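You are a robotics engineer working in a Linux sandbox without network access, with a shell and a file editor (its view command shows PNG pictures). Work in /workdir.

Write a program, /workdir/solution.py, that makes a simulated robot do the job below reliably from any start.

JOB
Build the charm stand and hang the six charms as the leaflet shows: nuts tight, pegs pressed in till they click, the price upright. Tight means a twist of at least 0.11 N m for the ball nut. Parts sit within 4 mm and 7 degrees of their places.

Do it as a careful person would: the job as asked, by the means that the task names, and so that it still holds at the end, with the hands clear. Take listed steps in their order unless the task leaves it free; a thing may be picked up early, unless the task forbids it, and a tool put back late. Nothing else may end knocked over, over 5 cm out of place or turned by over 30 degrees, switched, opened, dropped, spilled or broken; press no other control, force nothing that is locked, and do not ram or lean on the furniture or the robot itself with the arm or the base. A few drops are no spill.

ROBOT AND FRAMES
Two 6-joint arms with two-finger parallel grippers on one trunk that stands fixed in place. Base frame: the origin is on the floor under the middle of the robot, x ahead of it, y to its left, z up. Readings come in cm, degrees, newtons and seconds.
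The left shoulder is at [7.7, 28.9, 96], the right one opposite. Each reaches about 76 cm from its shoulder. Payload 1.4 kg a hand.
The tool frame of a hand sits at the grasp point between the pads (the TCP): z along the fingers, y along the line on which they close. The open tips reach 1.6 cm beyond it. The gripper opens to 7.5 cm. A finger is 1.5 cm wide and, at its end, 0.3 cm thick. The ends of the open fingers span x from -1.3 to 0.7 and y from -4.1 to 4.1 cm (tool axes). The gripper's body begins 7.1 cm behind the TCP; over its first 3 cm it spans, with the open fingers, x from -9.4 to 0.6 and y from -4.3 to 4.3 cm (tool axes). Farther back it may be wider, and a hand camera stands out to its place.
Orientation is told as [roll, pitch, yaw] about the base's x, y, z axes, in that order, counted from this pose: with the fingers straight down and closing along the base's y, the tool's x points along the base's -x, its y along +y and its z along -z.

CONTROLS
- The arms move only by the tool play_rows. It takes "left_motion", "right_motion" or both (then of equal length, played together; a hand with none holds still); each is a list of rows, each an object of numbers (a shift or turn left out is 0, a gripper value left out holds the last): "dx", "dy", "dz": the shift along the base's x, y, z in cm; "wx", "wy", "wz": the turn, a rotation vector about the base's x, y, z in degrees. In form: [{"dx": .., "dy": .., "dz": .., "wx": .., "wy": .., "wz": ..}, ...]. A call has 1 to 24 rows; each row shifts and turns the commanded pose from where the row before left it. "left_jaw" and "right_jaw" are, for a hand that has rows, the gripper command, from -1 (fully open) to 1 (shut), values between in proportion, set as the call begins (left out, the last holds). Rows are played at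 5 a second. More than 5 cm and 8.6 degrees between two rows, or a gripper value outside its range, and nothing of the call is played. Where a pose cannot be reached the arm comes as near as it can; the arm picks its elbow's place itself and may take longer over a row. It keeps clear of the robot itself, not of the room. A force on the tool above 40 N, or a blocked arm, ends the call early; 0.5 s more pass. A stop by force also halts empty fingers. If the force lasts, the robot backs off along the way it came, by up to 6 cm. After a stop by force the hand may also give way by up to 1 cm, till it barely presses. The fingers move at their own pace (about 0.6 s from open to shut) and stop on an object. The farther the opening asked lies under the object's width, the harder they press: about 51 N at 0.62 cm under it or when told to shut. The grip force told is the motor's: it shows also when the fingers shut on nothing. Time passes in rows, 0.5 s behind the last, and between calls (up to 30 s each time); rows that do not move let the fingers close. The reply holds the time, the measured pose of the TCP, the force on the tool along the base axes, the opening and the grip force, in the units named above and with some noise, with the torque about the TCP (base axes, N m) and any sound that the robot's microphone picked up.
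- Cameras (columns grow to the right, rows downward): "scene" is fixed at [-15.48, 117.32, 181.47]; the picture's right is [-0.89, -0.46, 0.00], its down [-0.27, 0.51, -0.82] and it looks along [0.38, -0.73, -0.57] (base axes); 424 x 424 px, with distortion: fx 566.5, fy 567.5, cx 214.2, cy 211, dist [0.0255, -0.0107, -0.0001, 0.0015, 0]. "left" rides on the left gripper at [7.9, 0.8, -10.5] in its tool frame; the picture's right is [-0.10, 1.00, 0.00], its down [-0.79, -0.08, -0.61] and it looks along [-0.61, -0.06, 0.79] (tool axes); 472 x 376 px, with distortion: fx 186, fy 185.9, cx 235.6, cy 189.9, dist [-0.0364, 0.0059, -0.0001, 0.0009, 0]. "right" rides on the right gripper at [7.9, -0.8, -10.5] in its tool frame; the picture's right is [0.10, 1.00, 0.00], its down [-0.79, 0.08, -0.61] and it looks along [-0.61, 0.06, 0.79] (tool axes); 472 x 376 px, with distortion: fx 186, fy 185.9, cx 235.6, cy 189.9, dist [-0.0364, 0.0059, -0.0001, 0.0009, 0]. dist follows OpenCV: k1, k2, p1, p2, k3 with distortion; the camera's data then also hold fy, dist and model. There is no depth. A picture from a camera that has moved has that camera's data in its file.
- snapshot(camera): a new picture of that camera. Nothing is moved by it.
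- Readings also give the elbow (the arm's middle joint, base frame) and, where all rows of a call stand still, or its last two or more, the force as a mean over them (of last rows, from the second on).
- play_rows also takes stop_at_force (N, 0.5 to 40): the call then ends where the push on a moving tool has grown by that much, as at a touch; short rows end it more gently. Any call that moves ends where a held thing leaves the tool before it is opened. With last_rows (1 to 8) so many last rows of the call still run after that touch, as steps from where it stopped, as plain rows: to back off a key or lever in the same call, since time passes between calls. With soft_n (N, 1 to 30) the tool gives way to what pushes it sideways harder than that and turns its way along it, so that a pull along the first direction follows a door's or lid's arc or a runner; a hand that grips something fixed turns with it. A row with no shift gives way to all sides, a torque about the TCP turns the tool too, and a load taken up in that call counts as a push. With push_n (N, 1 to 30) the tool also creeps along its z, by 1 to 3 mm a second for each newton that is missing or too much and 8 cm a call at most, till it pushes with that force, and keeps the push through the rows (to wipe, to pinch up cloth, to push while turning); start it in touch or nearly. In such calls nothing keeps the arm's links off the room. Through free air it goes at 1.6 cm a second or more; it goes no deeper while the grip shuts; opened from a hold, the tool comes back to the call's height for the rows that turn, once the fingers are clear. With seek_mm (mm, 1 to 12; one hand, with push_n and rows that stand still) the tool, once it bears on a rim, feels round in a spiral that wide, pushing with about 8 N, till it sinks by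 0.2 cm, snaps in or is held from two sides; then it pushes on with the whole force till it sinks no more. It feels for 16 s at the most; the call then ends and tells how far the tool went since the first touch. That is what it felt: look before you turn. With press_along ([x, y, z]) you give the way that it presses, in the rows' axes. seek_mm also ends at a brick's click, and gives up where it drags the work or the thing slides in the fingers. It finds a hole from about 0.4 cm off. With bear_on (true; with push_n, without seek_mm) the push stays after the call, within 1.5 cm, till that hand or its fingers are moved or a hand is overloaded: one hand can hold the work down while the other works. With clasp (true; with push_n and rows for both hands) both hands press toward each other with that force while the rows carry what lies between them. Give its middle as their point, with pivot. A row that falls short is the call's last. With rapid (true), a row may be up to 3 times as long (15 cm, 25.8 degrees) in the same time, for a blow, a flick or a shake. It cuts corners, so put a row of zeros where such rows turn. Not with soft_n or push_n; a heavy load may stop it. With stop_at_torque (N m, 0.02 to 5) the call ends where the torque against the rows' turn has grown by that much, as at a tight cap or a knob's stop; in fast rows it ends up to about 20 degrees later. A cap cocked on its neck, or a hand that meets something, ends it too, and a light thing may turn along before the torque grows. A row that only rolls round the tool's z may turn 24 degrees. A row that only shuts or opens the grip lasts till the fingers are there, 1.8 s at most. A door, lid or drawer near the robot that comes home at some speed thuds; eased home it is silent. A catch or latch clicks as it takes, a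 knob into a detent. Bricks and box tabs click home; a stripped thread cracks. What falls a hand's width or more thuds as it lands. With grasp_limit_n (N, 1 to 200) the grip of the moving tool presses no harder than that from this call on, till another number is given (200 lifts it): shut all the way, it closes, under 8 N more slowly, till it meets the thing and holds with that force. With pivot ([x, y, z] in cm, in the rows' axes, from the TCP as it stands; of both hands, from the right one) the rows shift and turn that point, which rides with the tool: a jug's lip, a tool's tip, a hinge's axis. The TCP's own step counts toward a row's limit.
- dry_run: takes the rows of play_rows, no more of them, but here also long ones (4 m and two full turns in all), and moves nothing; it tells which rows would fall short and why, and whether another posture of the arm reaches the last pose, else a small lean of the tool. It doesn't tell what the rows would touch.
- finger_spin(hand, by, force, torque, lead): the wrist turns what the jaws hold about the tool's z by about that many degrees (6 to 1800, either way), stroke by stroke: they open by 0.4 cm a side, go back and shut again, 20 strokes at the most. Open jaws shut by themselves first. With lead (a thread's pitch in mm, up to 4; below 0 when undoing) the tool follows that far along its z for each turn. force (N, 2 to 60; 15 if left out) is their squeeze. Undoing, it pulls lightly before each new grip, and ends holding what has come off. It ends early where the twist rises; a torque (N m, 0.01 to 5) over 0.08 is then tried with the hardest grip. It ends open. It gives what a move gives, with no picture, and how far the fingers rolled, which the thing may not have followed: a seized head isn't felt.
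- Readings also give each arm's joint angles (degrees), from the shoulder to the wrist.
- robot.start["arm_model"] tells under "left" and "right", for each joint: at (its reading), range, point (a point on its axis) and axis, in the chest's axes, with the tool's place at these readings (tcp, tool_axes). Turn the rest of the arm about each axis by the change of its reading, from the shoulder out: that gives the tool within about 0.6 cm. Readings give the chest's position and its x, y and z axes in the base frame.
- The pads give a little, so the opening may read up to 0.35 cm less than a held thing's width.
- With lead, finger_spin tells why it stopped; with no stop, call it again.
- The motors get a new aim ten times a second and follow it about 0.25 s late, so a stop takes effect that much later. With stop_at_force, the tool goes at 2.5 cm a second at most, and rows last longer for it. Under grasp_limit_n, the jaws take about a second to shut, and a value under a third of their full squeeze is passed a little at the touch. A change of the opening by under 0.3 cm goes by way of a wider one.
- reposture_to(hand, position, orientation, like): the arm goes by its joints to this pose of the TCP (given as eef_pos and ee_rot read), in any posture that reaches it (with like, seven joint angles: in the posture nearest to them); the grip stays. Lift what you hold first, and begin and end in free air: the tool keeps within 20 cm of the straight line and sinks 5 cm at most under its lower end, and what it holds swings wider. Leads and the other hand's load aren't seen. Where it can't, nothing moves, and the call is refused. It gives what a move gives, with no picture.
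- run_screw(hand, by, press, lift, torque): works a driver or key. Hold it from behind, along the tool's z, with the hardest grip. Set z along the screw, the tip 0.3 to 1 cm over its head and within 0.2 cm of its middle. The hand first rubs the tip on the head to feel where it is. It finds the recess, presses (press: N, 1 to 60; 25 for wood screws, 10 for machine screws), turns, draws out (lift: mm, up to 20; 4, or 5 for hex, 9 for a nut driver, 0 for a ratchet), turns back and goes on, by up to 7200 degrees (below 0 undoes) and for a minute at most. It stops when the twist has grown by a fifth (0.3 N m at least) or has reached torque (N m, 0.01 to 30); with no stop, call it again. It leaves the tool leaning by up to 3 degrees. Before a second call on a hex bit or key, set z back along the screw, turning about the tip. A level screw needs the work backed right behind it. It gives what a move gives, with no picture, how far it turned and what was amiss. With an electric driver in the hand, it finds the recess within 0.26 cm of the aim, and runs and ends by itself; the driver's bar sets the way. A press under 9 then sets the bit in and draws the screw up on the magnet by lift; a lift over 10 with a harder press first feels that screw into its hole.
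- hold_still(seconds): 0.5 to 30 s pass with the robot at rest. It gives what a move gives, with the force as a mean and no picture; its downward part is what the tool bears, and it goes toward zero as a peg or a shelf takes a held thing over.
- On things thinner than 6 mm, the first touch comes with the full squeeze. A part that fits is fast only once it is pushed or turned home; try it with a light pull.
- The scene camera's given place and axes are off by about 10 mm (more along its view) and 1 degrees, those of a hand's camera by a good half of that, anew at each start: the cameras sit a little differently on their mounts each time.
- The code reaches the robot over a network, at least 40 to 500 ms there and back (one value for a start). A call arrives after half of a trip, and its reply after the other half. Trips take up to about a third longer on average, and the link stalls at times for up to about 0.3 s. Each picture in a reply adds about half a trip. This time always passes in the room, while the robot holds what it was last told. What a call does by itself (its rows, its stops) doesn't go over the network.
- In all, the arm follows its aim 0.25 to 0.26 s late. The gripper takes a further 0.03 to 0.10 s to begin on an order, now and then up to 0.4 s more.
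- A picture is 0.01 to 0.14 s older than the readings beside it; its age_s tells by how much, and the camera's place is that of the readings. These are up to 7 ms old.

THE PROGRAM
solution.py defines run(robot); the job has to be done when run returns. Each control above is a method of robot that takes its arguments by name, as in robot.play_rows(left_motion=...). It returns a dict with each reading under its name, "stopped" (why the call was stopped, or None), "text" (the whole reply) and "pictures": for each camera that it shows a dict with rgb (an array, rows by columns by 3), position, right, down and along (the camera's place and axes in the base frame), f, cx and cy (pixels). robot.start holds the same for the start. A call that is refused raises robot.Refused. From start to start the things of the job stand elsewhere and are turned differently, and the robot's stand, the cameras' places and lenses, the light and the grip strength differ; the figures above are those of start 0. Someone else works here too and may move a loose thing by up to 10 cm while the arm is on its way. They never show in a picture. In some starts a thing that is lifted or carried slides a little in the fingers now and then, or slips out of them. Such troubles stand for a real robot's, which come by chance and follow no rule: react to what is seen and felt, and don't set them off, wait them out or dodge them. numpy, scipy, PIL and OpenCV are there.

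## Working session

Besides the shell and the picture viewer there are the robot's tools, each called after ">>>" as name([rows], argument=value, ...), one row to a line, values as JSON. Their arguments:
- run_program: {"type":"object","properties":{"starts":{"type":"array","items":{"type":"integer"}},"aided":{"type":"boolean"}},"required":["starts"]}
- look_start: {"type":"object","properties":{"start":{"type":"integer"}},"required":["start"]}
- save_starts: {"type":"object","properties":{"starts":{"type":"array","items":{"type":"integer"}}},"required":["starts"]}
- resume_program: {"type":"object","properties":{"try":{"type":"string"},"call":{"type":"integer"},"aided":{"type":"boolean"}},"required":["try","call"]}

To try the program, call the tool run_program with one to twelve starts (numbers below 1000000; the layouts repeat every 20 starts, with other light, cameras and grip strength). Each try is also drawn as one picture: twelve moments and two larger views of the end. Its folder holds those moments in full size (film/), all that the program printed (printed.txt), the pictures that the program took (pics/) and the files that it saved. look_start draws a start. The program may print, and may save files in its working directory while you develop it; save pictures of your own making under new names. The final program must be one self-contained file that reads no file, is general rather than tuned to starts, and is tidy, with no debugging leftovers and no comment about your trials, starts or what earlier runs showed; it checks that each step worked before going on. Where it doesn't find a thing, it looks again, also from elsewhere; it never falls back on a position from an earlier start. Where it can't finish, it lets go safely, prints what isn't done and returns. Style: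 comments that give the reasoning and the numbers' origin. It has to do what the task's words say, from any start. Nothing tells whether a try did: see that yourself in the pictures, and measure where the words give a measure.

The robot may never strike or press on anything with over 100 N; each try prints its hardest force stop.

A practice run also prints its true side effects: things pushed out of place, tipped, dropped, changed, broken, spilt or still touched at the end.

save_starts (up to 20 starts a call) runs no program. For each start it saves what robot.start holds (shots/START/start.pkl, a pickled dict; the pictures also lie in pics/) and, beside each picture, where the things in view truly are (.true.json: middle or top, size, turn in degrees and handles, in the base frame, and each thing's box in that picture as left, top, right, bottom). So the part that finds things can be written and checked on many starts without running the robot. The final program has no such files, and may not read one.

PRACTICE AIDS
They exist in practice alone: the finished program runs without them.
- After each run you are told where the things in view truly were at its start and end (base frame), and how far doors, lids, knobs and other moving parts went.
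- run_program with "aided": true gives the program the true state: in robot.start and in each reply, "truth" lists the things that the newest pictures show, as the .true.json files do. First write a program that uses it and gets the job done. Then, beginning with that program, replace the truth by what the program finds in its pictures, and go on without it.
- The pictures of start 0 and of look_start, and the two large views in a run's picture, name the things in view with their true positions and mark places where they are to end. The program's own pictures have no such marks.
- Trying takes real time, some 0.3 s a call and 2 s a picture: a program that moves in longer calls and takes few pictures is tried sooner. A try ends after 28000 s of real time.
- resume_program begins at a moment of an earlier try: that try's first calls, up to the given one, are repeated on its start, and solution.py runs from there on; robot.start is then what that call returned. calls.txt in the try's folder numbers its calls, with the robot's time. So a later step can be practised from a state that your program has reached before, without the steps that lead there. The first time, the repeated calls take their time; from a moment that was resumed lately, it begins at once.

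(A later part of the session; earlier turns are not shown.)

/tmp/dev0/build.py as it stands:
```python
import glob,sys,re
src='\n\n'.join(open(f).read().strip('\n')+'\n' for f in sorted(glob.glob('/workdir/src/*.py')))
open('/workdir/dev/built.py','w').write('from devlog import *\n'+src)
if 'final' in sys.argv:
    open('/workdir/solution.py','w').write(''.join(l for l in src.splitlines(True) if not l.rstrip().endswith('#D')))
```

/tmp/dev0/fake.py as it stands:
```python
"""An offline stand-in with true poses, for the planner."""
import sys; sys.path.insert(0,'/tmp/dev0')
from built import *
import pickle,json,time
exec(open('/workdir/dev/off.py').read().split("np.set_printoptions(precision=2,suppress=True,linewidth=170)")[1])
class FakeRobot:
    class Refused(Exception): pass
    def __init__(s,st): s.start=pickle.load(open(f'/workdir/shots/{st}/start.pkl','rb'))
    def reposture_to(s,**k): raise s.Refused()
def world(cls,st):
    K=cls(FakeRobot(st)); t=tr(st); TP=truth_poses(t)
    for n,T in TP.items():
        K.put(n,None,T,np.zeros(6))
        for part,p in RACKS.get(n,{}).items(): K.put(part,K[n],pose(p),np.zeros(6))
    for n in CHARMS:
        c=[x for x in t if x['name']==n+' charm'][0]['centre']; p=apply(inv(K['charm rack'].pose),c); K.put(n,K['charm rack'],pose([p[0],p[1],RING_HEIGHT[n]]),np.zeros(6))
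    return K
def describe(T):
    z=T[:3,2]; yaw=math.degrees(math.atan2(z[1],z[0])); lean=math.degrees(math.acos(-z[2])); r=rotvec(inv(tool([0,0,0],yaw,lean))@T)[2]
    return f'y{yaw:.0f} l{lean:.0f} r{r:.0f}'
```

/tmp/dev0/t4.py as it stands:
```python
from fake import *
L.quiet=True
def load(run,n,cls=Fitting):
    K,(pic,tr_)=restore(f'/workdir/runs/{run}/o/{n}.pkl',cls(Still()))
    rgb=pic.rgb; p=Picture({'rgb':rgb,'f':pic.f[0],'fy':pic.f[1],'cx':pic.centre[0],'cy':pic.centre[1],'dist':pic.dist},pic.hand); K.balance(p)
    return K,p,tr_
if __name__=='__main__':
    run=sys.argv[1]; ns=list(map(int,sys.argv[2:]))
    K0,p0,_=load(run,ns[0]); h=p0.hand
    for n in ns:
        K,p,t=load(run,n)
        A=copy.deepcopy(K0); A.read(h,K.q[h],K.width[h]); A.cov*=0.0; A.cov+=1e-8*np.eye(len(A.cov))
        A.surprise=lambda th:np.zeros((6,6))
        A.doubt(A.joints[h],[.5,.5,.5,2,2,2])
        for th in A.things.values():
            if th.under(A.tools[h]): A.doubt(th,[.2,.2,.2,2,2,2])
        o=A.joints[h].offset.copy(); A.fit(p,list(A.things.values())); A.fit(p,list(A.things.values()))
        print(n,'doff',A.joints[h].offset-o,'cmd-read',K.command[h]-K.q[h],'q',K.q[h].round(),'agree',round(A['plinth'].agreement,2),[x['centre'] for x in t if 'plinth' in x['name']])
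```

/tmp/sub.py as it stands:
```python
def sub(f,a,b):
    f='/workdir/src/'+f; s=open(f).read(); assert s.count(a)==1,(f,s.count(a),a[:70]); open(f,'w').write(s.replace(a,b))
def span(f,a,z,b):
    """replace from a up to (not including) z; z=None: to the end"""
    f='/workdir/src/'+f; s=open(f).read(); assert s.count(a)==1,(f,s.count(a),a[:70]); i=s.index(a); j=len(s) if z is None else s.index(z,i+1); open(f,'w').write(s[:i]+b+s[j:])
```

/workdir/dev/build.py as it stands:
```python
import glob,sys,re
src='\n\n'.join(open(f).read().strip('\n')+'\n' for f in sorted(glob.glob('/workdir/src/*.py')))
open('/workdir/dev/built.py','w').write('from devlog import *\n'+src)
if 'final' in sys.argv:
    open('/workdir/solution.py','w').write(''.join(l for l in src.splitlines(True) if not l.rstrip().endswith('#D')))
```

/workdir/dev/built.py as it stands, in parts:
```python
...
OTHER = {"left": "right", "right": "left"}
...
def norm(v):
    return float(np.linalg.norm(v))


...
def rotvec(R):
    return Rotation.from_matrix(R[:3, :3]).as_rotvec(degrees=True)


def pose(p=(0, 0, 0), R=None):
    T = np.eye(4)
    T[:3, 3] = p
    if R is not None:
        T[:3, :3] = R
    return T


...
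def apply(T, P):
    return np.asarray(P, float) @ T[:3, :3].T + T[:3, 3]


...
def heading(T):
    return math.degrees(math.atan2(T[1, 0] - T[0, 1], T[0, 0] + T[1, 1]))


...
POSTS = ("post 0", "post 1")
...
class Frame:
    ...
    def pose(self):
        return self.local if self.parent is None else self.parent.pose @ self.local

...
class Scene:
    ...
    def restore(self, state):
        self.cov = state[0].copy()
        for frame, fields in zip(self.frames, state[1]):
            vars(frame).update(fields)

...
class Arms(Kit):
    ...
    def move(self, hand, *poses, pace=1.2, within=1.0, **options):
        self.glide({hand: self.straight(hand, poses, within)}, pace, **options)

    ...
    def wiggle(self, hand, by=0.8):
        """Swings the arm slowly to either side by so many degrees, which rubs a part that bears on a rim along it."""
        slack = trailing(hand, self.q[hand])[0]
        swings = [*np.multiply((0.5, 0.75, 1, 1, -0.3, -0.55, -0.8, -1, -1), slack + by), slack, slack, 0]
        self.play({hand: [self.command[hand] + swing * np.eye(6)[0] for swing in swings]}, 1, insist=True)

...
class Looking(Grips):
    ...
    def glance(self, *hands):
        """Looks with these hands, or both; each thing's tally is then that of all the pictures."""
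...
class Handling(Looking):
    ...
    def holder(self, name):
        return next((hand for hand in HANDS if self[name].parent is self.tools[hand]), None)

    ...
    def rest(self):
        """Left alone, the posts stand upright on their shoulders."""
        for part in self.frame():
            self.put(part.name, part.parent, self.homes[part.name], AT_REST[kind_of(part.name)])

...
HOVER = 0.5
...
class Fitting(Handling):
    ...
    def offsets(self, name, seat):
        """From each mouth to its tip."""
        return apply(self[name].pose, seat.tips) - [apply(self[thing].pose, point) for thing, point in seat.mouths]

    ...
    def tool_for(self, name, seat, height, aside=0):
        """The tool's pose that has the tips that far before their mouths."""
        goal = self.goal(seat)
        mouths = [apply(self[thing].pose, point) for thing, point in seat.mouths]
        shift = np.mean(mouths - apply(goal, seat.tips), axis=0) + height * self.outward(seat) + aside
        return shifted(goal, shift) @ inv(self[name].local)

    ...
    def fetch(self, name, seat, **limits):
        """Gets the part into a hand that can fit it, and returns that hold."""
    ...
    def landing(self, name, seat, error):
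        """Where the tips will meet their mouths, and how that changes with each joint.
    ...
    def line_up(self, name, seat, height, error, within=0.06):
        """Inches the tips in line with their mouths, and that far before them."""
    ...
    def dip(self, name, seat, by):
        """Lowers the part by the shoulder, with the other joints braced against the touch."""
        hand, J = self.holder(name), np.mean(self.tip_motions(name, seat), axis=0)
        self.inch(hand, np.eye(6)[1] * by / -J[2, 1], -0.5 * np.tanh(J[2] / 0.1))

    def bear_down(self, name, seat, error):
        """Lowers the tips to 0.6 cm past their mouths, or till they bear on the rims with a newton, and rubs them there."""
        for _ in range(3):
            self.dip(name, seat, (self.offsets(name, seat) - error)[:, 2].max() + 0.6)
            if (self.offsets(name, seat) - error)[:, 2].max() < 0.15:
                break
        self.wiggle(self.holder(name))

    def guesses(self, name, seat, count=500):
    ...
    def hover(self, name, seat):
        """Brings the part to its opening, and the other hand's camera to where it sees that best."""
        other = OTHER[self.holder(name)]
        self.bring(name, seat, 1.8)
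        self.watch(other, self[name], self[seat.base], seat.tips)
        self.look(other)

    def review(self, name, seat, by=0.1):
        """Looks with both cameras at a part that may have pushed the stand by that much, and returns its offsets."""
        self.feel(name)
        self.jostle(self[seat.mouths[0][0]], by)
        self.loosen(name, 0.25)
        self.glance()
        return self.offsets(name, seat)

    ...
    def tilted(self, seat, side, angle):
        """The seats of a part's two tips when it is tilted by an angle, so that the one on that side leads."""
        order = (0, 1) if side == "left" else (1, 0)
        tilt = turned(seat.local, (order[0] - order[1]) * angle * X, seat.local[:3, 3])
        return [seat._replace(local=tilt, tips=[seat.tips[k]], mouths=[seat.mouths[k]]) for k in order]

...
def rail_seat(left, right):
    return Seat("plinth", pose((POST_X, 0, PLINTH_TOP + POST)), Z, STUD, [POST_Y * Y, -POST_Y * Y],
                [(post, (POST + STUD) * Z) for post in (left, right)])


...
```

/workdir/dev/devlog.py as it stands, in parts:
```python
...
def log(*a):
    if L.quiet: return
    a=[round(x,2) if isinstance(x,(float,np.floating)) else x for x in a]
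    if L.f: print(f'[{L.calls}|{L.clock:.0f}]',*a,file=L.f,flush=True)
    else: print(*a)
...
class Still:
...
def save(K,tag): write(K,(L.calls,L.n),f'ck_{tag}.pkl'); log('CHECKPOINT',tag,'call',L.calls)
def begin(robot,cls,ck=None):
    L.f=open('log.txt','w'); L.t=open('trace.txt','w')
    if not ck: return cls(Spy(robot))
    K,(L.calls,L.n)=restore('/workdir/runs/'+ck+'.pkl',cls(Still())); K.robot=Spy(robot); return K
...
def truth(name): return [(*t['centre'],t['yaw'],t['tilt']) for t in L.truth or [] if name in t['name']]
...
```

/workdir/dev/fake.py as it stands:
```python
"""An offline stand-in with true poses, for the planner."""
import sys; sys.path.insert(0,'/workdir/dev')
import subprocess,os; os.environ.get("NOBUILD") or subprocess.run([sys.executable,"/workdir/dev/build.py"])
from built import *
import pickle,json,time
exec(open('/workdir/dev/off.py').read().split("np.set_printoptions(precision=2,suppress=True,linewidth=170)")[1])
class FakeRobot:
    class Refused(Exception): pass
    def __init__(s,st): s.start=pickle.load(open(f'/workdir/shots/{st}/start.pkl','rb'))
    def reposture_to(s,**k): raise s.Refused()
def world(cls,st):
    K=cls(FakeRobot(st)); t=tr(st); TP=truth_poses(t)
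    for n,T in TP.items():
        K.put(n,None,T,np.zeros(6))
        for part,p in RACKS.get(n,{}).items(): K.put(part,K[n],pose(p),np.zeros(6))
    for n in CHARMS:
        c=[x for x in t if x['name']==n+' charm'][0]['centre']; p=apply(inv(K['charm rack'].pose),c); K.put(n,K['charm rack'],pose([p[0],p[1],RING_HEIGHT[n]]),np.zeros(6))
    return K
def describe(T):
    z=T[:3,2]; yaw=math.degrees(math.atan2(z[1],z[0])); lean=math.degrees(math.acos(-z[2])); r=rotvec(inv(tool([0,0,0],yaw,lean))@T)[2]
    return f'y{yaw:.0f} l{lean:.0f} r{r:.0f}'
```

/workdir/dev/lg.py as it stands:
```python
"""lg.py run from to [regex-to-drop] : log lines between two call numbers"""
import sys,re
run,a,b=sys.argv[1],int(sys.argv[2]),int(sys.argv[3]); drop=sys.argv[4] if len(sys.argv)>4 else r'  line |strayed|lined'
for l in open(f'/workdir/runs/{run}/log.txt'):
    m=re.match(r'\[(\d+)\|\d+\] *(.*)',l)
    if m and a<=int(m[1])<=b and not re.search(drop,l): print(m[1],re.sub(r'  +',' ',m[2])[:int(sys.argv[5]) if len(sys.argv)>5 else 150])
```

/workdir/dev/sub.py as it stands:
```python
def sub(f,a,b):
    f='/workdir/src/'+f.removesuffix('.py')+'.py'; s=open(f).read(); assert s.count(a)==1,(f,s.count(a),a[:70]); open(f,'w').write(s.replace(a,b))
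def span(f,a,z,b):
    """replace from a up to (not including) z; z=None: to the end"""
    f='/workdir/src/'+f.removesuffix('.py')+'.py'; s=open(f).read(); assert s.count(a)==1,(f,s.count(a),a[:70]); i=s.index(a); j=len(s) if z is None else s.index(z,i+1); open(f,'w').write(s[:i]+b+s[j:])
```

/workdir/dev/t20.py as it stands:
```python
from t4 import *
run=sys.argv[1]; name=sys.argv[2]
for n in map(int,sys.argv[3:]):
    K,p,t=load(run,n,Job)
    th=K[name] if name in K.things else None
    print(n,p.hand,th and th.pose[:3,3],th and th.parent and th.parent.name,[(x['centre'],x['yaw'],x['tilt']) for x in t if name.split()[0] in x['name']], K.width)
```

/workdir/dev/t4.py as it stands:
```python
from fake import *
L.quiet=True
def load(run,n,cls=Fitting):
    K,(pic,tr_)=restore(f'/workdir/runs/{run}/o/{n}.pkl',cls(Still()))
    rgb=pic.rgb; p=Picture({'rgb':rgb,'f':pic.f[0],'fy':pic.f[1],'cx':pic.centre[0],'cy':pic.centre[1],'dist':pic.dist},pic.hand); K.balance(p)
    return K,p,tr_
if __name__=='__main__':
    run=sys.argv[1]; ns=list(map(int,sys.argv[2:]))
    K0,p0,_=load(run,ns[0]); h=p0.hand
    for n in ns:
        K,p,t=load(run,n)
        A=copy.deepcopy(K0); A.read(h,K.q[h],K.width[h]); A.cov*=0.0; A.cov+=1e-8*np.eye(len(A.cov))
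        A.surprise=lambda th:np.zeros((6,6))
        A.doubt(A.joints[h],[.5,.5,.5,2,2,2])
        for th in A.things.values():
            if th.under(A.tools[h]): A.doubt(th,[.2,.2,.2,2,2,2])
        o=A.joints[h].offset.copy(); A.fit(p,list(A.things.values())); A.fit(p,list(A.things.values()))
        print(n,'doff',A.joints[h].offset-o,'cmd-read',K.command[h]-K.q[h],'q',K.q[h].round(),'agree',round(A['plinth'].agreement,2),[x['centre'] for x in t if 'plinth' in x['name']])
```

View /workdir/v/a.png

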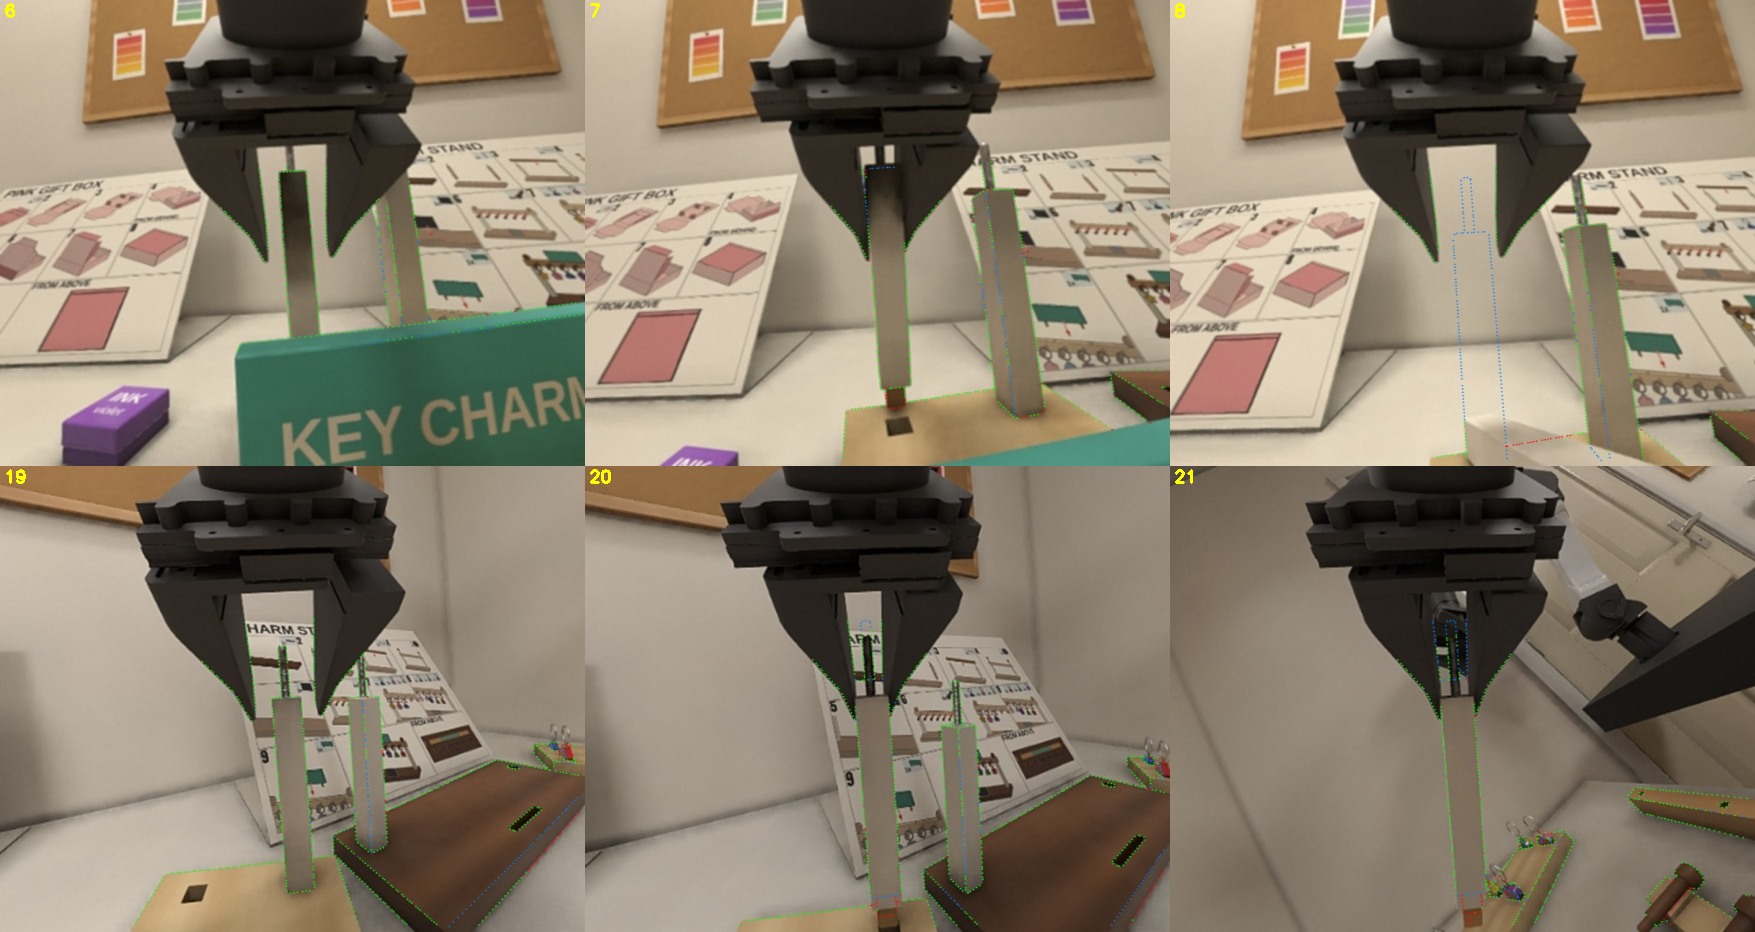

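```bash
cd /workdir/dev; cat > t21.py <<'E'
from t4 import *
import glob,re
fresh=Job(Still())
for run in sorted(glob.glob('/workdir/runs/03[89]_start*')):
    ns=sorted(int(os.path.basename(f)[:-4]) for f in glob.glob(run+'/o/*.pkl'))
    last={}; out=[]; carried=0
    for n in ns:
        K,(p,t)=restore(f'{run}/o/{n}.pkl',fresh)
        for h in HANDS:
            ld=K.load(h)
            if not ld: last.pop(h,None); continue
            th=ld[0]; C=th.shape.corners; mid=apply(th.pose,(C.min(0)+C.max(0))/2)
            c=[x for x in t if th.name.split()[0] in x['name'] and 'rack' not in x['name']]
            if not c: continue
            x=min(c,key=lambda x:norm(x['centre']-mid))
            if norm(x['centre']-mid)>4: continue
            T=K.tools[h].pose; tl=apply(inv(T),x['centre']); el=apply(inv(T),mid)
            if h not in last or last[h][0]!=th.name: last[h]=(th.name,el,n); carried+=1
            d=tl-last[h][1]
            if norm(d[[0,2]])>0.9:
                out.append(f'  {n} {th.name} {h} d(tool) {d} g(tool) {-T[2,:3]} est-true {el-tl}')
                last[h]=(th.name,tl,n)
    print(run[-11:],len(ns),'carries',carried); print('\n'.join(out[:7]))
E
python3 t21.py 2>&1 | grep -v '^$' | cut -c1-150
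```

```text
038_start60 50 carries 2
038_start61 343 carries 7
  276 peg 2 left d(tool) [-2.86  0.53  2.71] g(tool) [0.32 0.89 0.33] est-true [ 2.86 -0.53 -2.71]
038_start62 262 carries 19
  125 peg 3 left d(tool) [-3.29  1.11  1.28] g(tool) [0.4  0.86 0.31] est-true [ 3.29 -1.11 -1.28]
  142 peg 5 left d(tool) [-0.11 -1.12  3.59] g(tool) [0.38 0.87 0.32] est-true [ 0.11  1.12 -3.59]
038_start63 213 carries 7
  190 price left d(tool) [ 0.65  0.01 -0.79] g(tool) [ 0.71 -0.11  0.7 ] est-true [-0.64 -0.    0.51]
038_start66 325 carries 6
038_start67 52 carries 2
038_start69 62 carries 2
038_start71 238 carries 7
038_start72 62 carries 2
038_start73 82 carries 4
038_start76 462 carries 8
038_start79 106 carries 5
  58 rail right d(tool) [-3.31 -0.09 -0.08] g(tool) [-0.01 -0.01  1.  ] est-true [3.31 0.09 0.08]
  62 rail left d(tool) [ 3.47  0.16 -0.25] g(tool) [-0.31 -0.86  0.4 ] est-true [-3.47 -0.16  0.25]
039_start80 373 carries 17
  156 peg 2 left d(tool) [-1.26 -0.97  3.61] g(tool) [0.4  0.85 0.34] est-true [ 0.93  0.96 -3.43]
039_start81 411 carries 6
039_start83 351 carries 12
  220 peg 4 right d(tool) [-0.47  1.78  3.48] g(tool) [ 0.55 -0.7   0.46] est-true [ 0.47 -1.78 -3.48]
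  249 peg 5 right d(tool) [-3.09 -1.6   1.57] g(tool) [ 0.56 -0.69  0.46] est-true [ 3.09  1.6  -1.57]
039_start86 390 carries 12
  20 post 1 left d(tool) [0.85 0.04 0.72] g(tool) [0.76 0.   0.65] est-true [-0.85 -0.04 -0.72]
  24 post 1 right d(tool) [ 0.87 -0.03  0.83] g(tool) [0.59 0.58 0.56] est-true [-0.87  0.03 -0.83]
  173 peg 4 left d(tool) [-0.93 -1.04  3.55] g(tool) [0.39 0.85 0.34] est-true [ 0.93  1.04 -3.55]
039_start87 37 carries 1
  7 post 0 left d(tool) [1.88 0.45 0.29] g(tool) [0.87 0.   0.5 ] est-true [-1.88 -0.45 -0.29]
039_start89 223 carries 5
039_start90 336 carries 9
  158 peg 2 left d(tool) [ 1.75 -2.78  2.11] g(tool) [0.56 0.7  0.44] est-true [-1.75  2.78 -2.11]
  247 peg 3 left d(tool) [-3.21  1.8   0.9 ] g(tool) [0.53 0.71 0.46] est-true [ 3.21 -1.8  -0.9 ]
  258 peg 4 left d(tool) [-1.14 -1.21  3.4 ] g(tool) [0.54 0.71 0.45] est-true [ 1.14  1.21 -3.4 ]
039_start91 359 carries 10
  243 peg 5 left d(tool) [-0.42 -1.11  3.75] g(tool) [0.39 0.86 0.31] est-true [ 0.42  1.11 -3.75]
039_start92 105 carries 3
039_start93 315 carries 9
039_start96 372 carries 8
039_start99 134 carries 3
```

```bash
cd /workdir; grep -n 'STEP rail' runs/038_start79/log.txt; sed -n '/STEP rail/,$p' runs/038_start79/log.txt | grep -v -E '  line |strayed' | sed 's/  */ /g' | cut -c1-170 | head -50; cd dev; python3 t20.py 038_start79 rail 56 57 58 59 60 61 62 63 64 65 66 | cut -c1-110
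```

```text
133:[132|216] STEP rail
[132|216] STEP rail
[132|216] PLAN rail left [ 0. -3.42 2.2 ] [ 0. -0. -1.] Grip
[135|228] surprise plinth 18.96 23.9 4.17
[135|228] surprise plinth 19.32 23.41 4.06
[135|228] BETTER rail 0 81 [35.08 0.8 ]
[135|228] LOOK 51 left post1:0.44/9 pegrack:0.32/85
[135|228] CHECK rail 83 0.98
[135|228] FAILED bridge ('rail',) it has been moved bridge>fetch>pick>reach_in>check
[140|233] LOOK 52 left house:0.57/14
[141|233] LOOK 53 right pegrack:0.55/38 peg1:0.55/11 peg3:0.53/15 peg4:0.40/15 charmrack:0.59/66 house:0.43/7
[143|239] LOOK 54 left star:0.57/7
[144|239] LOOK 55 right pegrack:0.59/46 peg1:0.40/15 peg2:0.47/15 peg3:0.47/15 peg4:0.47/15 peg5:0.54/13 nut1:0.56/9 house:0.50/6
[144|239] PLAN rail right [0. 3.42 2.2 ] [ 0. -0. -1.] Grip
[146|247] LOOK 56 right 
[146|247] CHECK rail 100 1.0
[148|249] LOOK 57 right pegrack:0.59/66 peg5:0.57/56
[148|249] CHECK rail 90 0.97
[149|252] at grip [ 0.08 -0.07 0.12] [-0.26 0.17 -0.01]
[150|253] clasp rail right 1.74 of 1.8
[152|255] LOOK 58 right pegrack:0.58/77 rail:1.00/48
[152|255] PICKED rail 48 1.0 3.72
[152|255] PLAN rail right [0. 3.29 1.98] [-0. 0.01 -1. ] Grip
[154|260] LOOK 59 right rail:0.77/47
[154|260] lenient route 0.06
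[157|276] LOOK 60 left rail:0.72/90
[157|276] CHECK rail 90 0.72
[159|279] LOOK 61 left rail:0.78/77
[159|279] CHECK rail 77 0.78
[160|281] at grip [ 0.01 0. -0.06] [ 0.02 -0.17 0.37]
[161|283] clasp rail left 2.36 of 2.4
[164|286] LOOK 62 left rail:0.95/42
[167|295] LOOK 63 left rail:0.98/43
[169|300] LOOK 64 right peg0:0.59/29 rail:0.52/71
[171|302] LOOK 65 left rail:1.00/43
[172|302] LOOK 66 right peg0:0.55/29 rail:0.63/73
[176|309] lined [ 0.09 -0.05 0.69] [0.08 0.08 0.06] elbow 83.34
[179|313] LOOK 67 left rail:1.00/43
[180|313] LOOK 68 right rail:0.61/79
[180|313] PECK rail 0 [ True] [ 0.01 -0.01 0. ] [ 0.07 -0. -0.92] [(60.6, 3.7, 92.7, -79.0, 89)]
[183|319] LOOK 69 left rail:0.95/43
[184|319] LOOK 70 right rail:0.56/71
[188|325] lined [0.02 0.02 0.34] [0.11 0.07 0.07] elbow 83.42
[193|332] LOOK 71 left rail:1.00/43
[194|332] LOOK 72 right rail:0.69/88
[195|335] PECK rail 0 [False] [ 0.01 0.01 -0. ] [-0.05 0.13 0.07] [(60.5, 4.0, 90.9, -79.0, 90)]
[198|339] lined [-0.13 -0.1 0.58] [0.1 0.08 0.07] elbow 83.89
[203|346] LOOK 73 left rail:0.95/42
[204|346] LOOK 74 right rail:0.67/87
[205|348] PECK rail 1 [False] [-0.11 -0.05 0.05] [-0.33 -0.27 0.1 ] [(60.1, 3.6, 90.8, -80.0, 90)]
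[210|354] lined [ 0.16 -0.11 0.64] [0.11 0.09 0.08] elbow 82.71
56 right [35.15  0.68 74.  ] None [([35.5, 4.3, 75.2], -93.0, 90)] {'left': 3.8, 'right': 3.82}
57 right [35.15  0.73 74.  ] None [([35.5, 4.3, 75.2], -93.0, 90)] {'left': 3.8, 'right': 3.82}
58 right [35.24  0.89 77.55] right [([35.5, 4.2, 78.8], -93.0, 90)] {'left': 3.8, 'right': 1.74}
59 right [ 33.8  -12.15  88.64] right [([36.1, -10.6, 90.9], -135.0, 71)] {'left': 3.8, 'right': 1.74}
60 left [ 33.57 -12.23  88.64] right [([36.0, -10.7, 90.9], -135.0, 71)] {'left': 4.4, 'right': 1.74}
61 left [ 33.59 -12.14  88.61] right [([36.0, -10.7, 90.9], -135.0, 71)] {'left': 4.4, 'right': 1.74}
62 left [ 33.42 -11.95  88.06] left [([36.0, -10.6, 90.4], -136.0, 70)] {'left': 2.36, 'right': 3.74}
63 left [61.02  0.43 93.88] left [([60.6, 3.5, 95.3], -79.0, 90)] {'left': 2.36, 'right': 3.74}
64 right [61.19  0.41 94.35] left [([60.6, 3.6, 95.3], -79.0, 90)] {'left': 2.36, 'right': 7.5}
65 left [60.96  0.65 92.87] left [([60.5, 3.7, 94.1], -79.0, 90)] {'left': 2.36, 'right': 7.5}
66 right [60.93  0.69 92.98] left [([60.5, 3.7, 94.1], -79.0, 90)] {'left': 2.36, 'right': 7.5}
```

```bash
cd /workdir/dev; cat > t22.py <<'E'
from t4 import *
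fresh=Job(Still())
run=sys.argv[1]; k=int(sys.argv[2])
for n in range(int(sys.argv[3]),int(sys.argv[4])):
    K,(p,t)=restore(f'/workdir/runs/{run}/o/{n}.pkl',fresh)
    seat=rail_seat(*POSTS); po=K[POSTS[k]]
    tr=lambda nm,at:min([x for x in t if nm in x['name']],key=lambda x:norm(x['centre']-at),default=None)
    a=tr('post',po.pose[:3,3]); r=tr('rail',K['rail'].pose[:3,3]); pl=tr('plinth',0*X)
    f=lambda x:x and (x['centre'],x['yaw'],x['tilt'])
    print(n,p.hand[0],'off',K.offsets('rail',seat)[k],'postlean',rotvec(po.local),'rail',apply(K['rail'].pose,1.2*Z),round(heading(K['rail'].pose),1),f(r),'post',apply(po.pose,7.1*Z),f(a))
E
python3 t22.py 039_start89 1 55 72 | sed 's/  */ /g'; python3 lg.py 039_start92 130 225 'strayed|  line |LOOK' 170
```

```text
55 r off [-0. 0.12 1.67] postlean [ 0.01 0. -0.22] rail [61.81 -0.69 95.25] 5.8 ([61.7, -0.9, 95.0], -84.0, 89) post [ 63.25 -14.85 82.93] ([63.3, -14.9, 82.9], 96.0, 0)
56 l off [-0.29 0.1 0.24] postlean [-0. -0. 0.06] rail [61.37 -0.74 93.79] 6.5 ([61.6, -0.7, 93.7], -84.0, 89) post [ 63.24 -14.87 82.93] ([63.3, -14.9, 82.9], 96.0, 0)
57 r off [-0.17 0.2 0.26] postlean [-0.03 0.01 0.35] rail [61.45 -0.66 93.83] 6.6 ([61.6, -0.7, 93.7], -84.0, 89) post [ 63.23 -14.9 82.95] ([63.3, -14.9, 82.9], 96.0, 0)
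58 l off [-0.47 -0.26 0.18] postlean [-0.04 -0.02 0.32] rail [61.28 -1.05 93.2 ] 5.7 ([61.2, -1.2, 92.9], -84.0, 91) post [ 63.21 -14.91 82.94] ([63.3, -14.9, 82.9], 96.0, 1)
59 r off [-0.56 -0.25 0.03] postlean [-0.02 -0. 0.07] rail [61.05 -1.1 93.08] 6.2 ([61.2, -1.2, 92.9], -84.0, 91) post [ 63.25 -14.94 82.97] ([63.3, -14.9, 82.9], 96.0, 1)
60 l off [-0.25 -0.2 0.04] postlean [0. 0. 0.] rail [61.38 -0.99 93.05] 6.4 ([61.5, -1.0, 93.0], -84.0, 90) post [ 63.23 -14.89 82.9 ] ([63.3, -14.9, 82.9], 96.0, 0)
61 r off [-0.28 -0.13 0.03] postlean [ 0.04 -0.04 -0.14] rail [61.36 -0.97 93.1 ] 6.3 ([61.5, -1.0, 93.0], -84.0, 90) post [ 63.25 -14.93 82.96] ([63.3, -14.9, 82.9], 96.0, 0)
62 l off [-0.38 -0.09 0.05] postlean [0. 0. 0.] rail [61.23 -0.9 93.1 ] 6.4 ([61.3, -1.0, 93.0], -84.0, 90) post [ 63.23 -14.9 82.9 ] ([63.3, -14.9, 82.9], 96.0, 0)
63 r off [-0.41 -0.03 0.01] postlean [ 0.03 0.06 -0.75] rail [61.22 -0.88 93.12] 6.4 ([61.3, -1.0, 93.0], -84.0, 90) post [ 63.24 -14.93 82.96] ([63.3, -14.9, 82.9], 96.0, 0)
64 r off [-0.29 -0.01 0.22] postlean [0. 0. 0.] rail [61.32 -0.83 93.24] 6.4 ([61.3, -1.0, 93.0], -84.0, 90) post [ 63.21 -14.9 82.9 ] ([63.3, -14.9, 82.9], 96.0, 0)
65 l off [-0.58 -0.2 -0.18] postlean [-0.03 0.01 1.12] rail [61. -1. 92.89] 6.5 ([61.3, -1.0, 93.0], -84.0, 90) post [ 63.22 -14.88 82.9 ] ([63.3, -14.9, 82.9], 96.0, 0)
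66 r off [-0.44 -0.05 0.02] postlean [-0.03 0.01 0.94] rail [61.09 -0.86 93.12] 6.6 ([61.3, -1.0, 93.0], -84.0, 90) post [ 63.23 -14.89 82.94] ([63.3, -14.9, 82.9], 96.0, 0)
67 l off [-0.32 -0.28 0.04] postlean [-0.09 -0.05 0.66] rail [61.26 -1.03 93.07] 6.4 ([61.3, -1.1, 93.0], -84.0, 89) post [ 63.2 -14.86 82.93] ([63.3, -14.9, 82.9], 96.0, 0)
68 r off [-0.53 -0.26 0. ] postlean [-0.1 0.03 0.47] rail [61.21 -1.02 93.08] 6.0 ([61.3, -1.1, 93.0], -84.0, 89) post [ 63.26 -14.88 82.97] ([63.3, -14.9, 82.9], 96.0, 0)
69 l off [-0.55 -0.26 0.07] postlean [0. 0. 0.] rail [61.11 -1.07 93.13] 6.2 ([61.3, -1.1, 93.0], -84.0, 89) post [ 63.23 -14.89 82.9 ] ([63.3, -14.9, 82.9], 96.0, 0)
70 r off [-0.59 -0.18 0.05] postlean [ 0.05 -0.04 -0.27] rail [61.13 -1.03 93.16] 6.0 ([61.3, -1.1, 93.0], -84.0, 89) post [ 63.24 -14.93 82.96] ([63.3, -14.9, 82.9], 96.0, 0)
71 l off [-0.09 -0.25 0.09] postlean [0. 0. 0.] rail [61.56 -1.08 93.3 ] 6.3 ([61.7, -1.1, 93.2], -84.0, 88) post [ 63.22 -14.9 82.9 ] ([63.4, -14.9, 82.9], 96.0, 0)
132 PLAN rail right 0 [-0.1 -0.34 1.2 ] [ 0.94 -0.33 -0. ] NoneType [np.float64(0.001516003944535013)]
136 surprise rail 5.47 12.58 12.89
136 watch 0.09 0.09 [11.63 -9.35 -7.93]
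142 lined [ 0.01 -0. 0.79] [0.11 0.07 0.06] elbow 85.6
146 PECK rail 0 [ True] [-0.02 -0.02 -0. ] [ 0.07 -0.29 -1.32] [(63.3, -9.0, 92.7, -86.0, 89)]
146 watch 0.17 0.07 [ 13.97 -33.54 -15.95]
153 lined [-0.01 -0.03 0.59] [0.09 0.06 0.06] elbow 85.54
158 PECK rail 0 [False] [-0. 0. 0.] [ 0.22 -0.09 0.16] [(63.4, -8.9, 92.5, -85.0, 89)]
159 lined [0.12 0.07 0.62] [0.1 0.07 0.06] elbow 85.04
164 PECK rail 1 [False] [ 0.06 -0.02 0.08] [0.36 0.06 0.14] [(63.5, -8.8, 92.7, -85.0, 89)]
166 lined [-0.22 0.05 0.45] [0.11 0.07 0.07] elbow 86.43
171 PECK rail 2 [False] [-0.16 0.06 0.09] [-0.05 0.04 0.17] [(63.1, -8.8, 92.4, -85.0, 89)]
171 watch 0.28 0.12 [ 29.89 -20.01 -17.15]
177 lined [ 0.01 -0.04 0.52] [0.11 0.08 0.06] elbow 85.07
182 PECK rail 3 [False] [ 0.01 -0. -0.01] [0.31 0.02 0.14] [(63.4, -8.7, 92.5, -85.0, 89)]
185 lined [-0.13 0.05 0.5 ] [0.13 0.07 0.07] elbow 86.37
190 PECK rail 4 [False] [-0.15 0.06 0.08] [-0.06 0.07 0.17] [(63.0, -8.6, 92.5, -85.0, 89)]
191 lined [ 0.05 -0.03 0.73] [0.12 0.07 0.06] elbow 85.59
196 PECK rail 5 [False] [ 0.08 -0.04 0.06] [ 0.21 -0.04 0.15] [(63.3, -8.6, 92.7, -85.0, 89)]
196 watch 0.13 0.16 [ 7.06 -31.22 -7.95]
203 lined [0.04 0.11 0.49] [0.11 0.08 0.06] elbow 85.47
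208 PECK rail 6 [False] [ 0.01 0. -0.01] [0.18 0.08 0.17] [(63.2, -8.4, 92.7, -85.0, 89)]
209 lined [-0.12 0.02 0.51] [0.11 0.07 0.06] elbow 86.15
214 PECK rail 7 [False] [-0.12 0.04 0.08] [-0.07 -0.05 0.18] [(63.0, -8.5, 92.6, -85.0, 89)]
216 lined [0.12 0.03 0.62] [0.12 0.08 0.07] elbow 85.37
221 PECK rail 8 [False] [ 0.14 -0.06 0.1 ] [0.18 0.03 0.15] [(63.2, -8.4, 92.2, -85.0, 88)]
221 FAILED bridge ('rail',) it doesn't go in bridge>enter
```

```bash
cd /workdir; for d in runs/038_start* runs/039_start*; do grep -q 'PECK rail' $d/log.txt || continue; echo -n "${d##*/}: "; grep -E 'PLAN rail.*NoneType \[np|PECK rail|watch' $d/log.txt | sed -n '/PLAN rail/,$p' | sed 's/  */ /g' | awk '/PLAN/{$1="";$2="";$3=""; sub(/NoneType.*/,""); printf "\n     %s ",$0} /PECK/{printf ($0 ~ /True/)?"+":"-"}'; echo; done | cut -c1-150
```

```text
038_start61: 
038_start62: 
038_start63: 
038_start66: 
038_start71: 
038_start73: 
038_start76: 
038_start79: 
039_start80: 
        right 0 [-0.13 -0.25 1.22] [ 0.98 -0.17 -0. ]  ++
039_start81: 
        left 0 [-0.03 0.09 1.22] [ 0.99 0.16 -0. ]  ----++
039_start83: 
        left 0 [ 0.24 -1.74 1.2 ] [ 0.87 -0.5 -0. ]  ++
039_start86: 
        left 0 [0.2 0.35 1.21] [ 0.98 -0.19 -0. ]  ++
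039_start89: 
        left 0 [-0.13 0.06 1.2 ] [ 0.98 -0.19 -0. ]  ---------
        left 0 [-0.12 0.06 1.2 ] [ 0.98 -0.18 -0.04]  +---------
        left 0 [-0.12 0.07 1.22] [ 0.98 -0.19 -0.01]  ---------
        left 0 [-0.12 0.07 1.21] [ 0.98 -0.19 -0.03]  ---------
        left 0 [-0.12 0.06 1.2 ] [ 0.98 -0.19 -0.04]  +---------
039_start90: 
        right 0 [-0. -3.83 2.07] [ 0. 0.64 -0.77]  ++
039_start91: 
        left 0 [0.19 0.4 1.21] [ 0.98 -0.18 -0. ]  ++
039_start92: 
        right 0 [-0.1 -0.34 1.2 ] [ 0.94 -0.33 -0. ]  +---------
        right 0 [-0.07 0.43 1.2 ] [ 1. -0.1 -0.01]  
039_start93: 
        left 0 [-0.11 0.34 1.19] [ 0.98 -0.17 -0.01]  ----+---+
039_start96: 
        left 0 [0.11 0.41 1.22] [ 1. -0.01 -0. ]  ++
039_start99: 
        right 0 [-0.18 -0.11 1.21] [ 0.99 -0.17 -0. ]  +---------
        right 0 [-1. 0.25 1.19] [ 0.89 -0.46 0. ]  ++
```

```bash
cd /workdir; cat src/60_grips.py
```

```text
# ---------------------------------------------------------------- choosing grips
# The stand is near the end of the arms' reach, so a grip that lifts a part often can't fit
# it. All grips are tried at both ends, and where none does for both, the part changes hands.

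Grip = namedtuple("Grip", "pose width cost taken", defaults=[False])  # the tool's pose in the part's frame
Hold = namedtuple("Hold", "cost hand grip turn approach")             # a grip on the part, turned in itself
GAP = 2.0    # the fingers come and go this much wider than the part
APPROACH = 4.0
LIFT = 3.5 * Z  # frees every part from its rack
CHANGE = 2.0    # what a change of hands costs, against the strain of a hold


def grips_at(point, axis, width, cost=0.0, depths=(0.0,)):
    """All grips that close along an axis, with the point that far beyond the middle of the pads."""
    for y, z, depth in itertools.product((axis, -axis), circle(axis, 72 if 0 < abs(axis[2]) < 0.5 else 36)[0], depths):
        R = np.column_stack([np.cross(y, z), y, z])
        yield Grip(pose(point - R @ [-0.35 + 0.45 * depth, 0, depth], R), width, cost + 0.5 * depth)


def spins(axis, count):
    return np.array([pose(R=rot(axis * 360 * i / count)) for i in range(count)])


# Where each kind of part may be held: point, closing axis, width, cost and depths. From the front the
# header is held by its upper rear and lower front edge, so that the lower finger slopes up over the pegs.
GRIP_PLACES = {
    "post": [((0, 0, z), Y, 1.8, cost, (0.0, 0.7, 1.2)) for z, cost in ((4, 0), (5.5, 0), (6.6, 0.1), (7.5, 0.2), (11.9, 0.6))],
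    "rail": [((0, y, 1.6), X, 1.8, abs(y) / 8, (0.6,)) for y in (0, 3.5, -3.5)]
    + [((0, y, 1.2), Z, RAIL_HEIGHT, abs(y) / 4) for y in (0, 2, -2)],
    "nut": [((0, 0, 1.3), Y, 2.6, 0, (1.1,)), ((0, 0, 1.55), rot(15 * X) @ Y, 2.6, 2, (1.1,))],
    "price": [((0, 0, 3.6), Y, 6.0, 0.5, (0.3,)), ((0, 0, 3.8), X, 0.5, 0, (0.6,))]
    + [((0, y, 3.4), X, 0.5, 0.5, (0.6,)) for y in (2, -2)],
    "header": [((0, y, 3.3), X, 1.0, abs(y) / 5, (0.4,)) for y in (0, 4.6, -4.6)]
    + [((0, y, HEADER_HEIGHT / 2), rot(20 * Y) @ Z, 4.57, abs(y) / 5, (0.7,)) for y in (0, 1.5, -1.5)],
    "peg": [((-4.3, 0, 0), Y, 1.4, 0, (1.15,))],
    "charm": [((0, 0, 0), Y, 2 * RING, 0, (0.6,)), ((0, 0, -3.5), X, 0.8, 1, (0.6,))],
}
# The turns that leave a part looking the same.
SYMMETRY = {"post": spins(Z, 4), "rail": spins(Z, 1), "nut": spins(Z, 24), "price": spins(Z, 1),
            "header": spins(Z, 1), "peg": spins(X, 24), "charm": spins(Z, 2)}


def strain(spare):
    """The cost of a posture that is that near to the end of a joint's range."""
    return np.maximum(1 - spare / 25, 0) ** 2 * 3


def cheapest(starts, ends):
    """The best pair of holds with the same hand and grip, or None."""
    pairs = [(a, b) for a in starts for b in ends if a.hand == b.hand and a.grip is b.grip]
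    return min(pairs, key=lambda pair: pair[0].cost + pair[1].cost, default=None)


def grips_of(holds):
    return list({id(hold.grip): hold.grip for hold in holds}.values())


class Grips(Routes):
    """Finds the grips that reach, and the chain of them from where a part is to where it goes."""

    def __init__(self, robot):
        super().__init__(robot)
        self.known_grips = {}
        self.whim = 0.0                # after a failure, chance has this much say in the choice of a hold
        self.spots = np.zeros((0, 3))  # places on the table that are known to be free

    def grips(self, name):
        """The grips in which nothing but the pads touches the part."""
        shape = self[name].shape
        if shape not in self.known_grips:
            part = Obstacles([(shape, np.eye(4))])
            self.known_grips[shape] = [
                grip for place in GRIP_PLACES[kind_of(name)] for grip in grips_at(*place)
                if part.room(self.gripper("left", grip.pose, grip.width + 0.5)) > 0.12
                and part.room(self.gripper("left", grip.pose, 0)[:1]) > 0.7]
        return self.known_grips[shape]

    def holds(self, name, place, out, grips=None, hands=HANDS, dislike=None, slack=GAP):
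        """The ways to hold a part at a place and all along the shift out, the cheapest first.

        There has to be room for the fingers to open by slack. A grip that is yet to be taken needs more to spare."""
        grips = grips or self.grips(name)
        turns = SYMMETRY[kind_of(name)]
        others = self.obstacles(HANDS, [self[name]])
        part = Obstacles([(self[name].shape, place)])
        poses = (place @ turns)[None] @ np.array([grip.pose for grip in grips])[:, None]
        corners = np.vstack([apply(T, shape.corners) for shape, T in self.gripper("left", np.eye(4), 3)])
        above = (poses[..., 2, :3] @ corners.T).min(-1) + poses[..., 2, 3] > TABLE
        found = []
        for hand in hands:
            q = self.aim_at(hand, poses)
            spare = np.minimum(leeway(q), leeway(self.aim_at(hand, pose(out) @ poses)))
            costs = strain(spare) + strain((q[..., 2] - JOINT_MIN[2]) / 2) + (dislike(hand, poses) if dislike else 0)
            for grip, row, cost, fine in zip(grips, poses, costs, spare * above):
                fine = fine > (2 if grip.taken else 7)
                for i in np.flatnonzero(fine)[np.argsort(cost[fine])[:10]]:
                    room, approach = self.way_in(hand, row[i], grip, slack, out, others, part)
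                    if approach is not None:
                        total = cost[i] + grip.cost + 4 * (1 - room) ** 2 + self.whim * self.random.random()
                        found.append(Hold(total, hand, grip, turns[i], approach))
                        break
        return sorted(found, key=lambda hold: hold.cost)

    def starts(self, name):
        return self.holds(name, self[name].pose, LIFT)

    def way_in(self, hand, T, grip, slack, out, others, part):
        """The room that the open hand has at T, and the best shift by which to come and go, if there is one."""
        opening, least = min(grip.width + slack, OPEN), -0.05 if grip.taken else 0.2
        room = others.room(self.arm(hand, self.aim_at(hand, T), opening))
        if room > least:
            shut = [others.room(self.gripper(hand, shifted(T, shift), grip.width)) for shift in (out, 0)]
            room = min(room, shut[0], shut[1] + 0.1)
        if room > least:
            for approach in (-T[:3, 2], unit(unit(out) - T[:3, 2]), unit(out)):
                approach = APPROACH * unit(approach - (approach @ T[:3, 1]) * T[:3, 1])
                steps = [self.gripper(hand, shifted(T, share * approach), opening) for share in (0.4, 1)]
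                if norm(approach) > 1 and leeway(self.aim_at(hand, shifted(T, approach))) > 15 * least and all(
                        others.room(step) > room - 0.1 and part.room(step) > least * slack for step in steps):
                    return room, approach
        return 0, None

    def meeting(self, name, giver, given, taken, margin):
        """Where in the air the other hand can take the part over with the grip taken, or None."""
        taker = OTHER[giver]

        part = Obstacles([(self[name].shape, np.eye(4))])
        for hand, still, other in ((giver, given, taken), (taker, taken, given)):
            holding = Obstacles(self.gripper(hand, still.pose, still.width))
            if holding.room(self.gripper(OTHER[hand], other.pose, other.width)) < margin:
                return None
            for back in (0, 1.5, APPROACH):
                step = self.gripper(OTHER[hand], other.pose @ pose(-back * Z), min(other.width + GAP, OPEN))
                if holding.room(step) < margin or part.room(step) < margin / 2:
                    return None
        places = np.tile(np.eye(4), (2500, 1, 1))
        places[:, :3, :3] = Rotation.random(len(places), random_state=self.random).as_matrix()
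        places[:, :3, 3] = self.random.uniform([34, -12, 86], [52, 12, 108], (len(places), 3))
        places = places @ pose(-given.pose[:3, 3])
        postures = [self.aim_at(hand, places @ grip.pose @ pose(-back * Z))
                    for back in (0, APPROACH) for hand, grip in ((giver, given), (taker, taken))]
        spare = np.min([leeway(q) for q in postures], 0)
        others = self.obstacles(HANDS, [self[name]])
        for i in np.argsort(-spare)[:min((spare > 8).sum(), 12)]:
            arms = self.arm(giver, postures[0][i], given.width), self.arm(taker, postures[1][i], OPEN)
            if others.room([*arms[0], *arms[1], (self[name].shape, places[i])], 3) > 2.5 and all(
                    Obstacles(a[:2]).room(b, 3) > 2.5 for a, b in (arms, arms[::-1])):
                return places[i]
        return None

    def passes(self, name, starts, ends, dearest=np.inf, margin=0.8):
        """The cheapest start, and a grip and place at which the other hand takes over for one of the ends."""
        pairs = [(a, b) for a in starts for b in ends if a.hand != b.hand and a.cost + b.cost < dearest]
        turns = SYMMETRY[kind_of(name)]
        for start, end in sorted(pairs, key=lambda pair: pair[0].cost + pair[1].cost)[:3000]:
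            for turn in turns[::math.ceil(len(turns) / 4)]:
                taken = end.grip._replace(pose=turn @ end.grip.pose)
                place = self.meeting(name, start.hand, start.grip, taken, margin)
                if place is not None:
                    return start, taken, place
        return None

    def resting_places(self, name):
        """Where a nut or a peg can be left for a moment: on what, and its pose there."""
        if kind_of(name) == "nut":
            return [(None, pose(spot)) for spot in self.spots[self.clearance(self.spots + Z, [self[name]]) > 4]]
        rack = self["peg rack"]
        taken = [peg.local[1, 3] for peg in self.family(rack)[1:]]
        return [(rack, pose(p)) for p in RACKS["peg rack"].values() if all(abs(p[1] - y) > 1 for y in taken)]

    def relay(self, name, starts, ends):
        """A start, and a hold and a place at which it can be set down and taken up again for one of the ends."""
        best = np.inf, None
        for base, local in self.resting_places(name):
            place = base.pose @ local if base else local
            pairs = [cheapest(holds, self.holds(name, place, LIFT, grips_of(holds))) if holds else None for holds in (starts, ends)]
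            if all(pairs):
                cost = sum(hold.cost for pair in pairs for hold in pair)
                best = min(best, (cost, (*pairs[0], (base, local))), key=lambda pair: pair[0])
        return best[1]

    def chain_of(self, name, starts, ends):
        """The hold to begin with, and the first change of grip after it with its place, if one is needed."""
        direct = cheapest(starts, ends)
        if kind_of(name) in ("nut", "peg"):  # they are too small for four fingers
            found = None if direct else self.relay(name, starts, ends)
        else:
            found = self.passes(name, starts, ends, direct[0].cost + direct[1].cost - CHANGE if direct else np.inf)
        if found or direct:
            return found or (direct[0], None, None)
        found = starts and starts[0].grip.taken and self.passes(name, starts, ends, margin=0.45)
        # There and back again, by way of any grip from which an end can be taken.
        for i, hand in itertools.product(self.random.permutation(len(self.grips(name)))[:150], HANDS):
            if found:
                return found
            middle = [Hold(0, hand, self.grips(name)[i], None, None)]
            found = self.passes(name, middle, [end for end in ends if end.hand != hand][:5]) and self.passes(name, starts[:5], middle)
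        found = found or self.passes(name, starts, ends, margin=0.3)
        if not found:
            raise Failed("no way to hold it")
        return found
```

```bash
cd /workdir; rm -rf runs/*/pics; cp -r src /tmp/src_039b; python3 - <<'E'
import sys; sys.path.insert(0,'/workdir/dev')
from sub import *
sub('75_fitting','''        """Lowers the tips to 0.6 cm past their mouths, or till they bear on the rims with a newton, and rubs them there."""
        for _ in range(3):
            self.dip(name, seat, (self.offsets(name, seat) - error)[:, 2].max() + 0.6)
            if (self.offsets(name, seat) - error)[:, 2].max() < 0.15:
                break
        self.wiggle(self.holder(name))
''','''        """Lowers the tips to 0.7 cm past their mouths. If they meet the rims, they bear on them with about a newton."""
        aim = (self.offsets(name, seat) - error)[:, 2].max()
        for _ in range(3):
            height = (self.offsets(name, seat) - error)[:, 2].max()
            step = min(height, 0.3 * height) + 0.7 + aim if height > 0 else aim + 0.7
            if step < 0.25:
                break
            self.dip(name, seat, step)
            aim -= step
''')
E
python3 dev/build.py
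cat > solution.py <<'E'
import sys; sys.path.insert(0,'/workdir/dev')
from built import *
@guarded
def run(robot):
    K=begin(robot,Job,'039_start89/ck_right_post')
    seat=rail_seat(*POSTS); name='rail'
    hold=K.fetch(name,seat)
    ends=K.tilted(seat,OTHER[hold.hand],2.8); s=ends[0]
    K.hover(name,s); K.move(hold.hand,K.tool_for(name,s,0.7)); K.glance(); save(K,'hover')
    h=hold.hand
    for dx,dy in [(0,0),(0.13,0.13),(0.13,0),(0,0.13),(-0.13,0),(0,-0.13),(0.26,0.26),(0.13,-0.13),(-0.13,0.13),(0.26,0.13),(0.13,0.26),(-0.13,-0.13)]:
        e=np.array([[dx,dy,0]])
        K.line_up(name,s,HOVER,e); K.glance(); a=K.offsets(name,s)[0]; L_=K.landing(name,s,e)[1][0]+e[0]
        K.dip(name,s,a[2]+0.7); b=K.offsets(name,s)[0]
        c=K.review(name,s)[0]
        log('EXP',(dx,dy),'hover',a,'landing',L_,'read',b,'seen',c,truth('rail'),truth('post')[-1:])
        K.dip(name,s,-0.9+min(c[2],0)); K.rest()
        if K.offsets(name,s)[0,2]<0.2: K.dip(name,s,-0.7)
E
```

```text
(no output)
```

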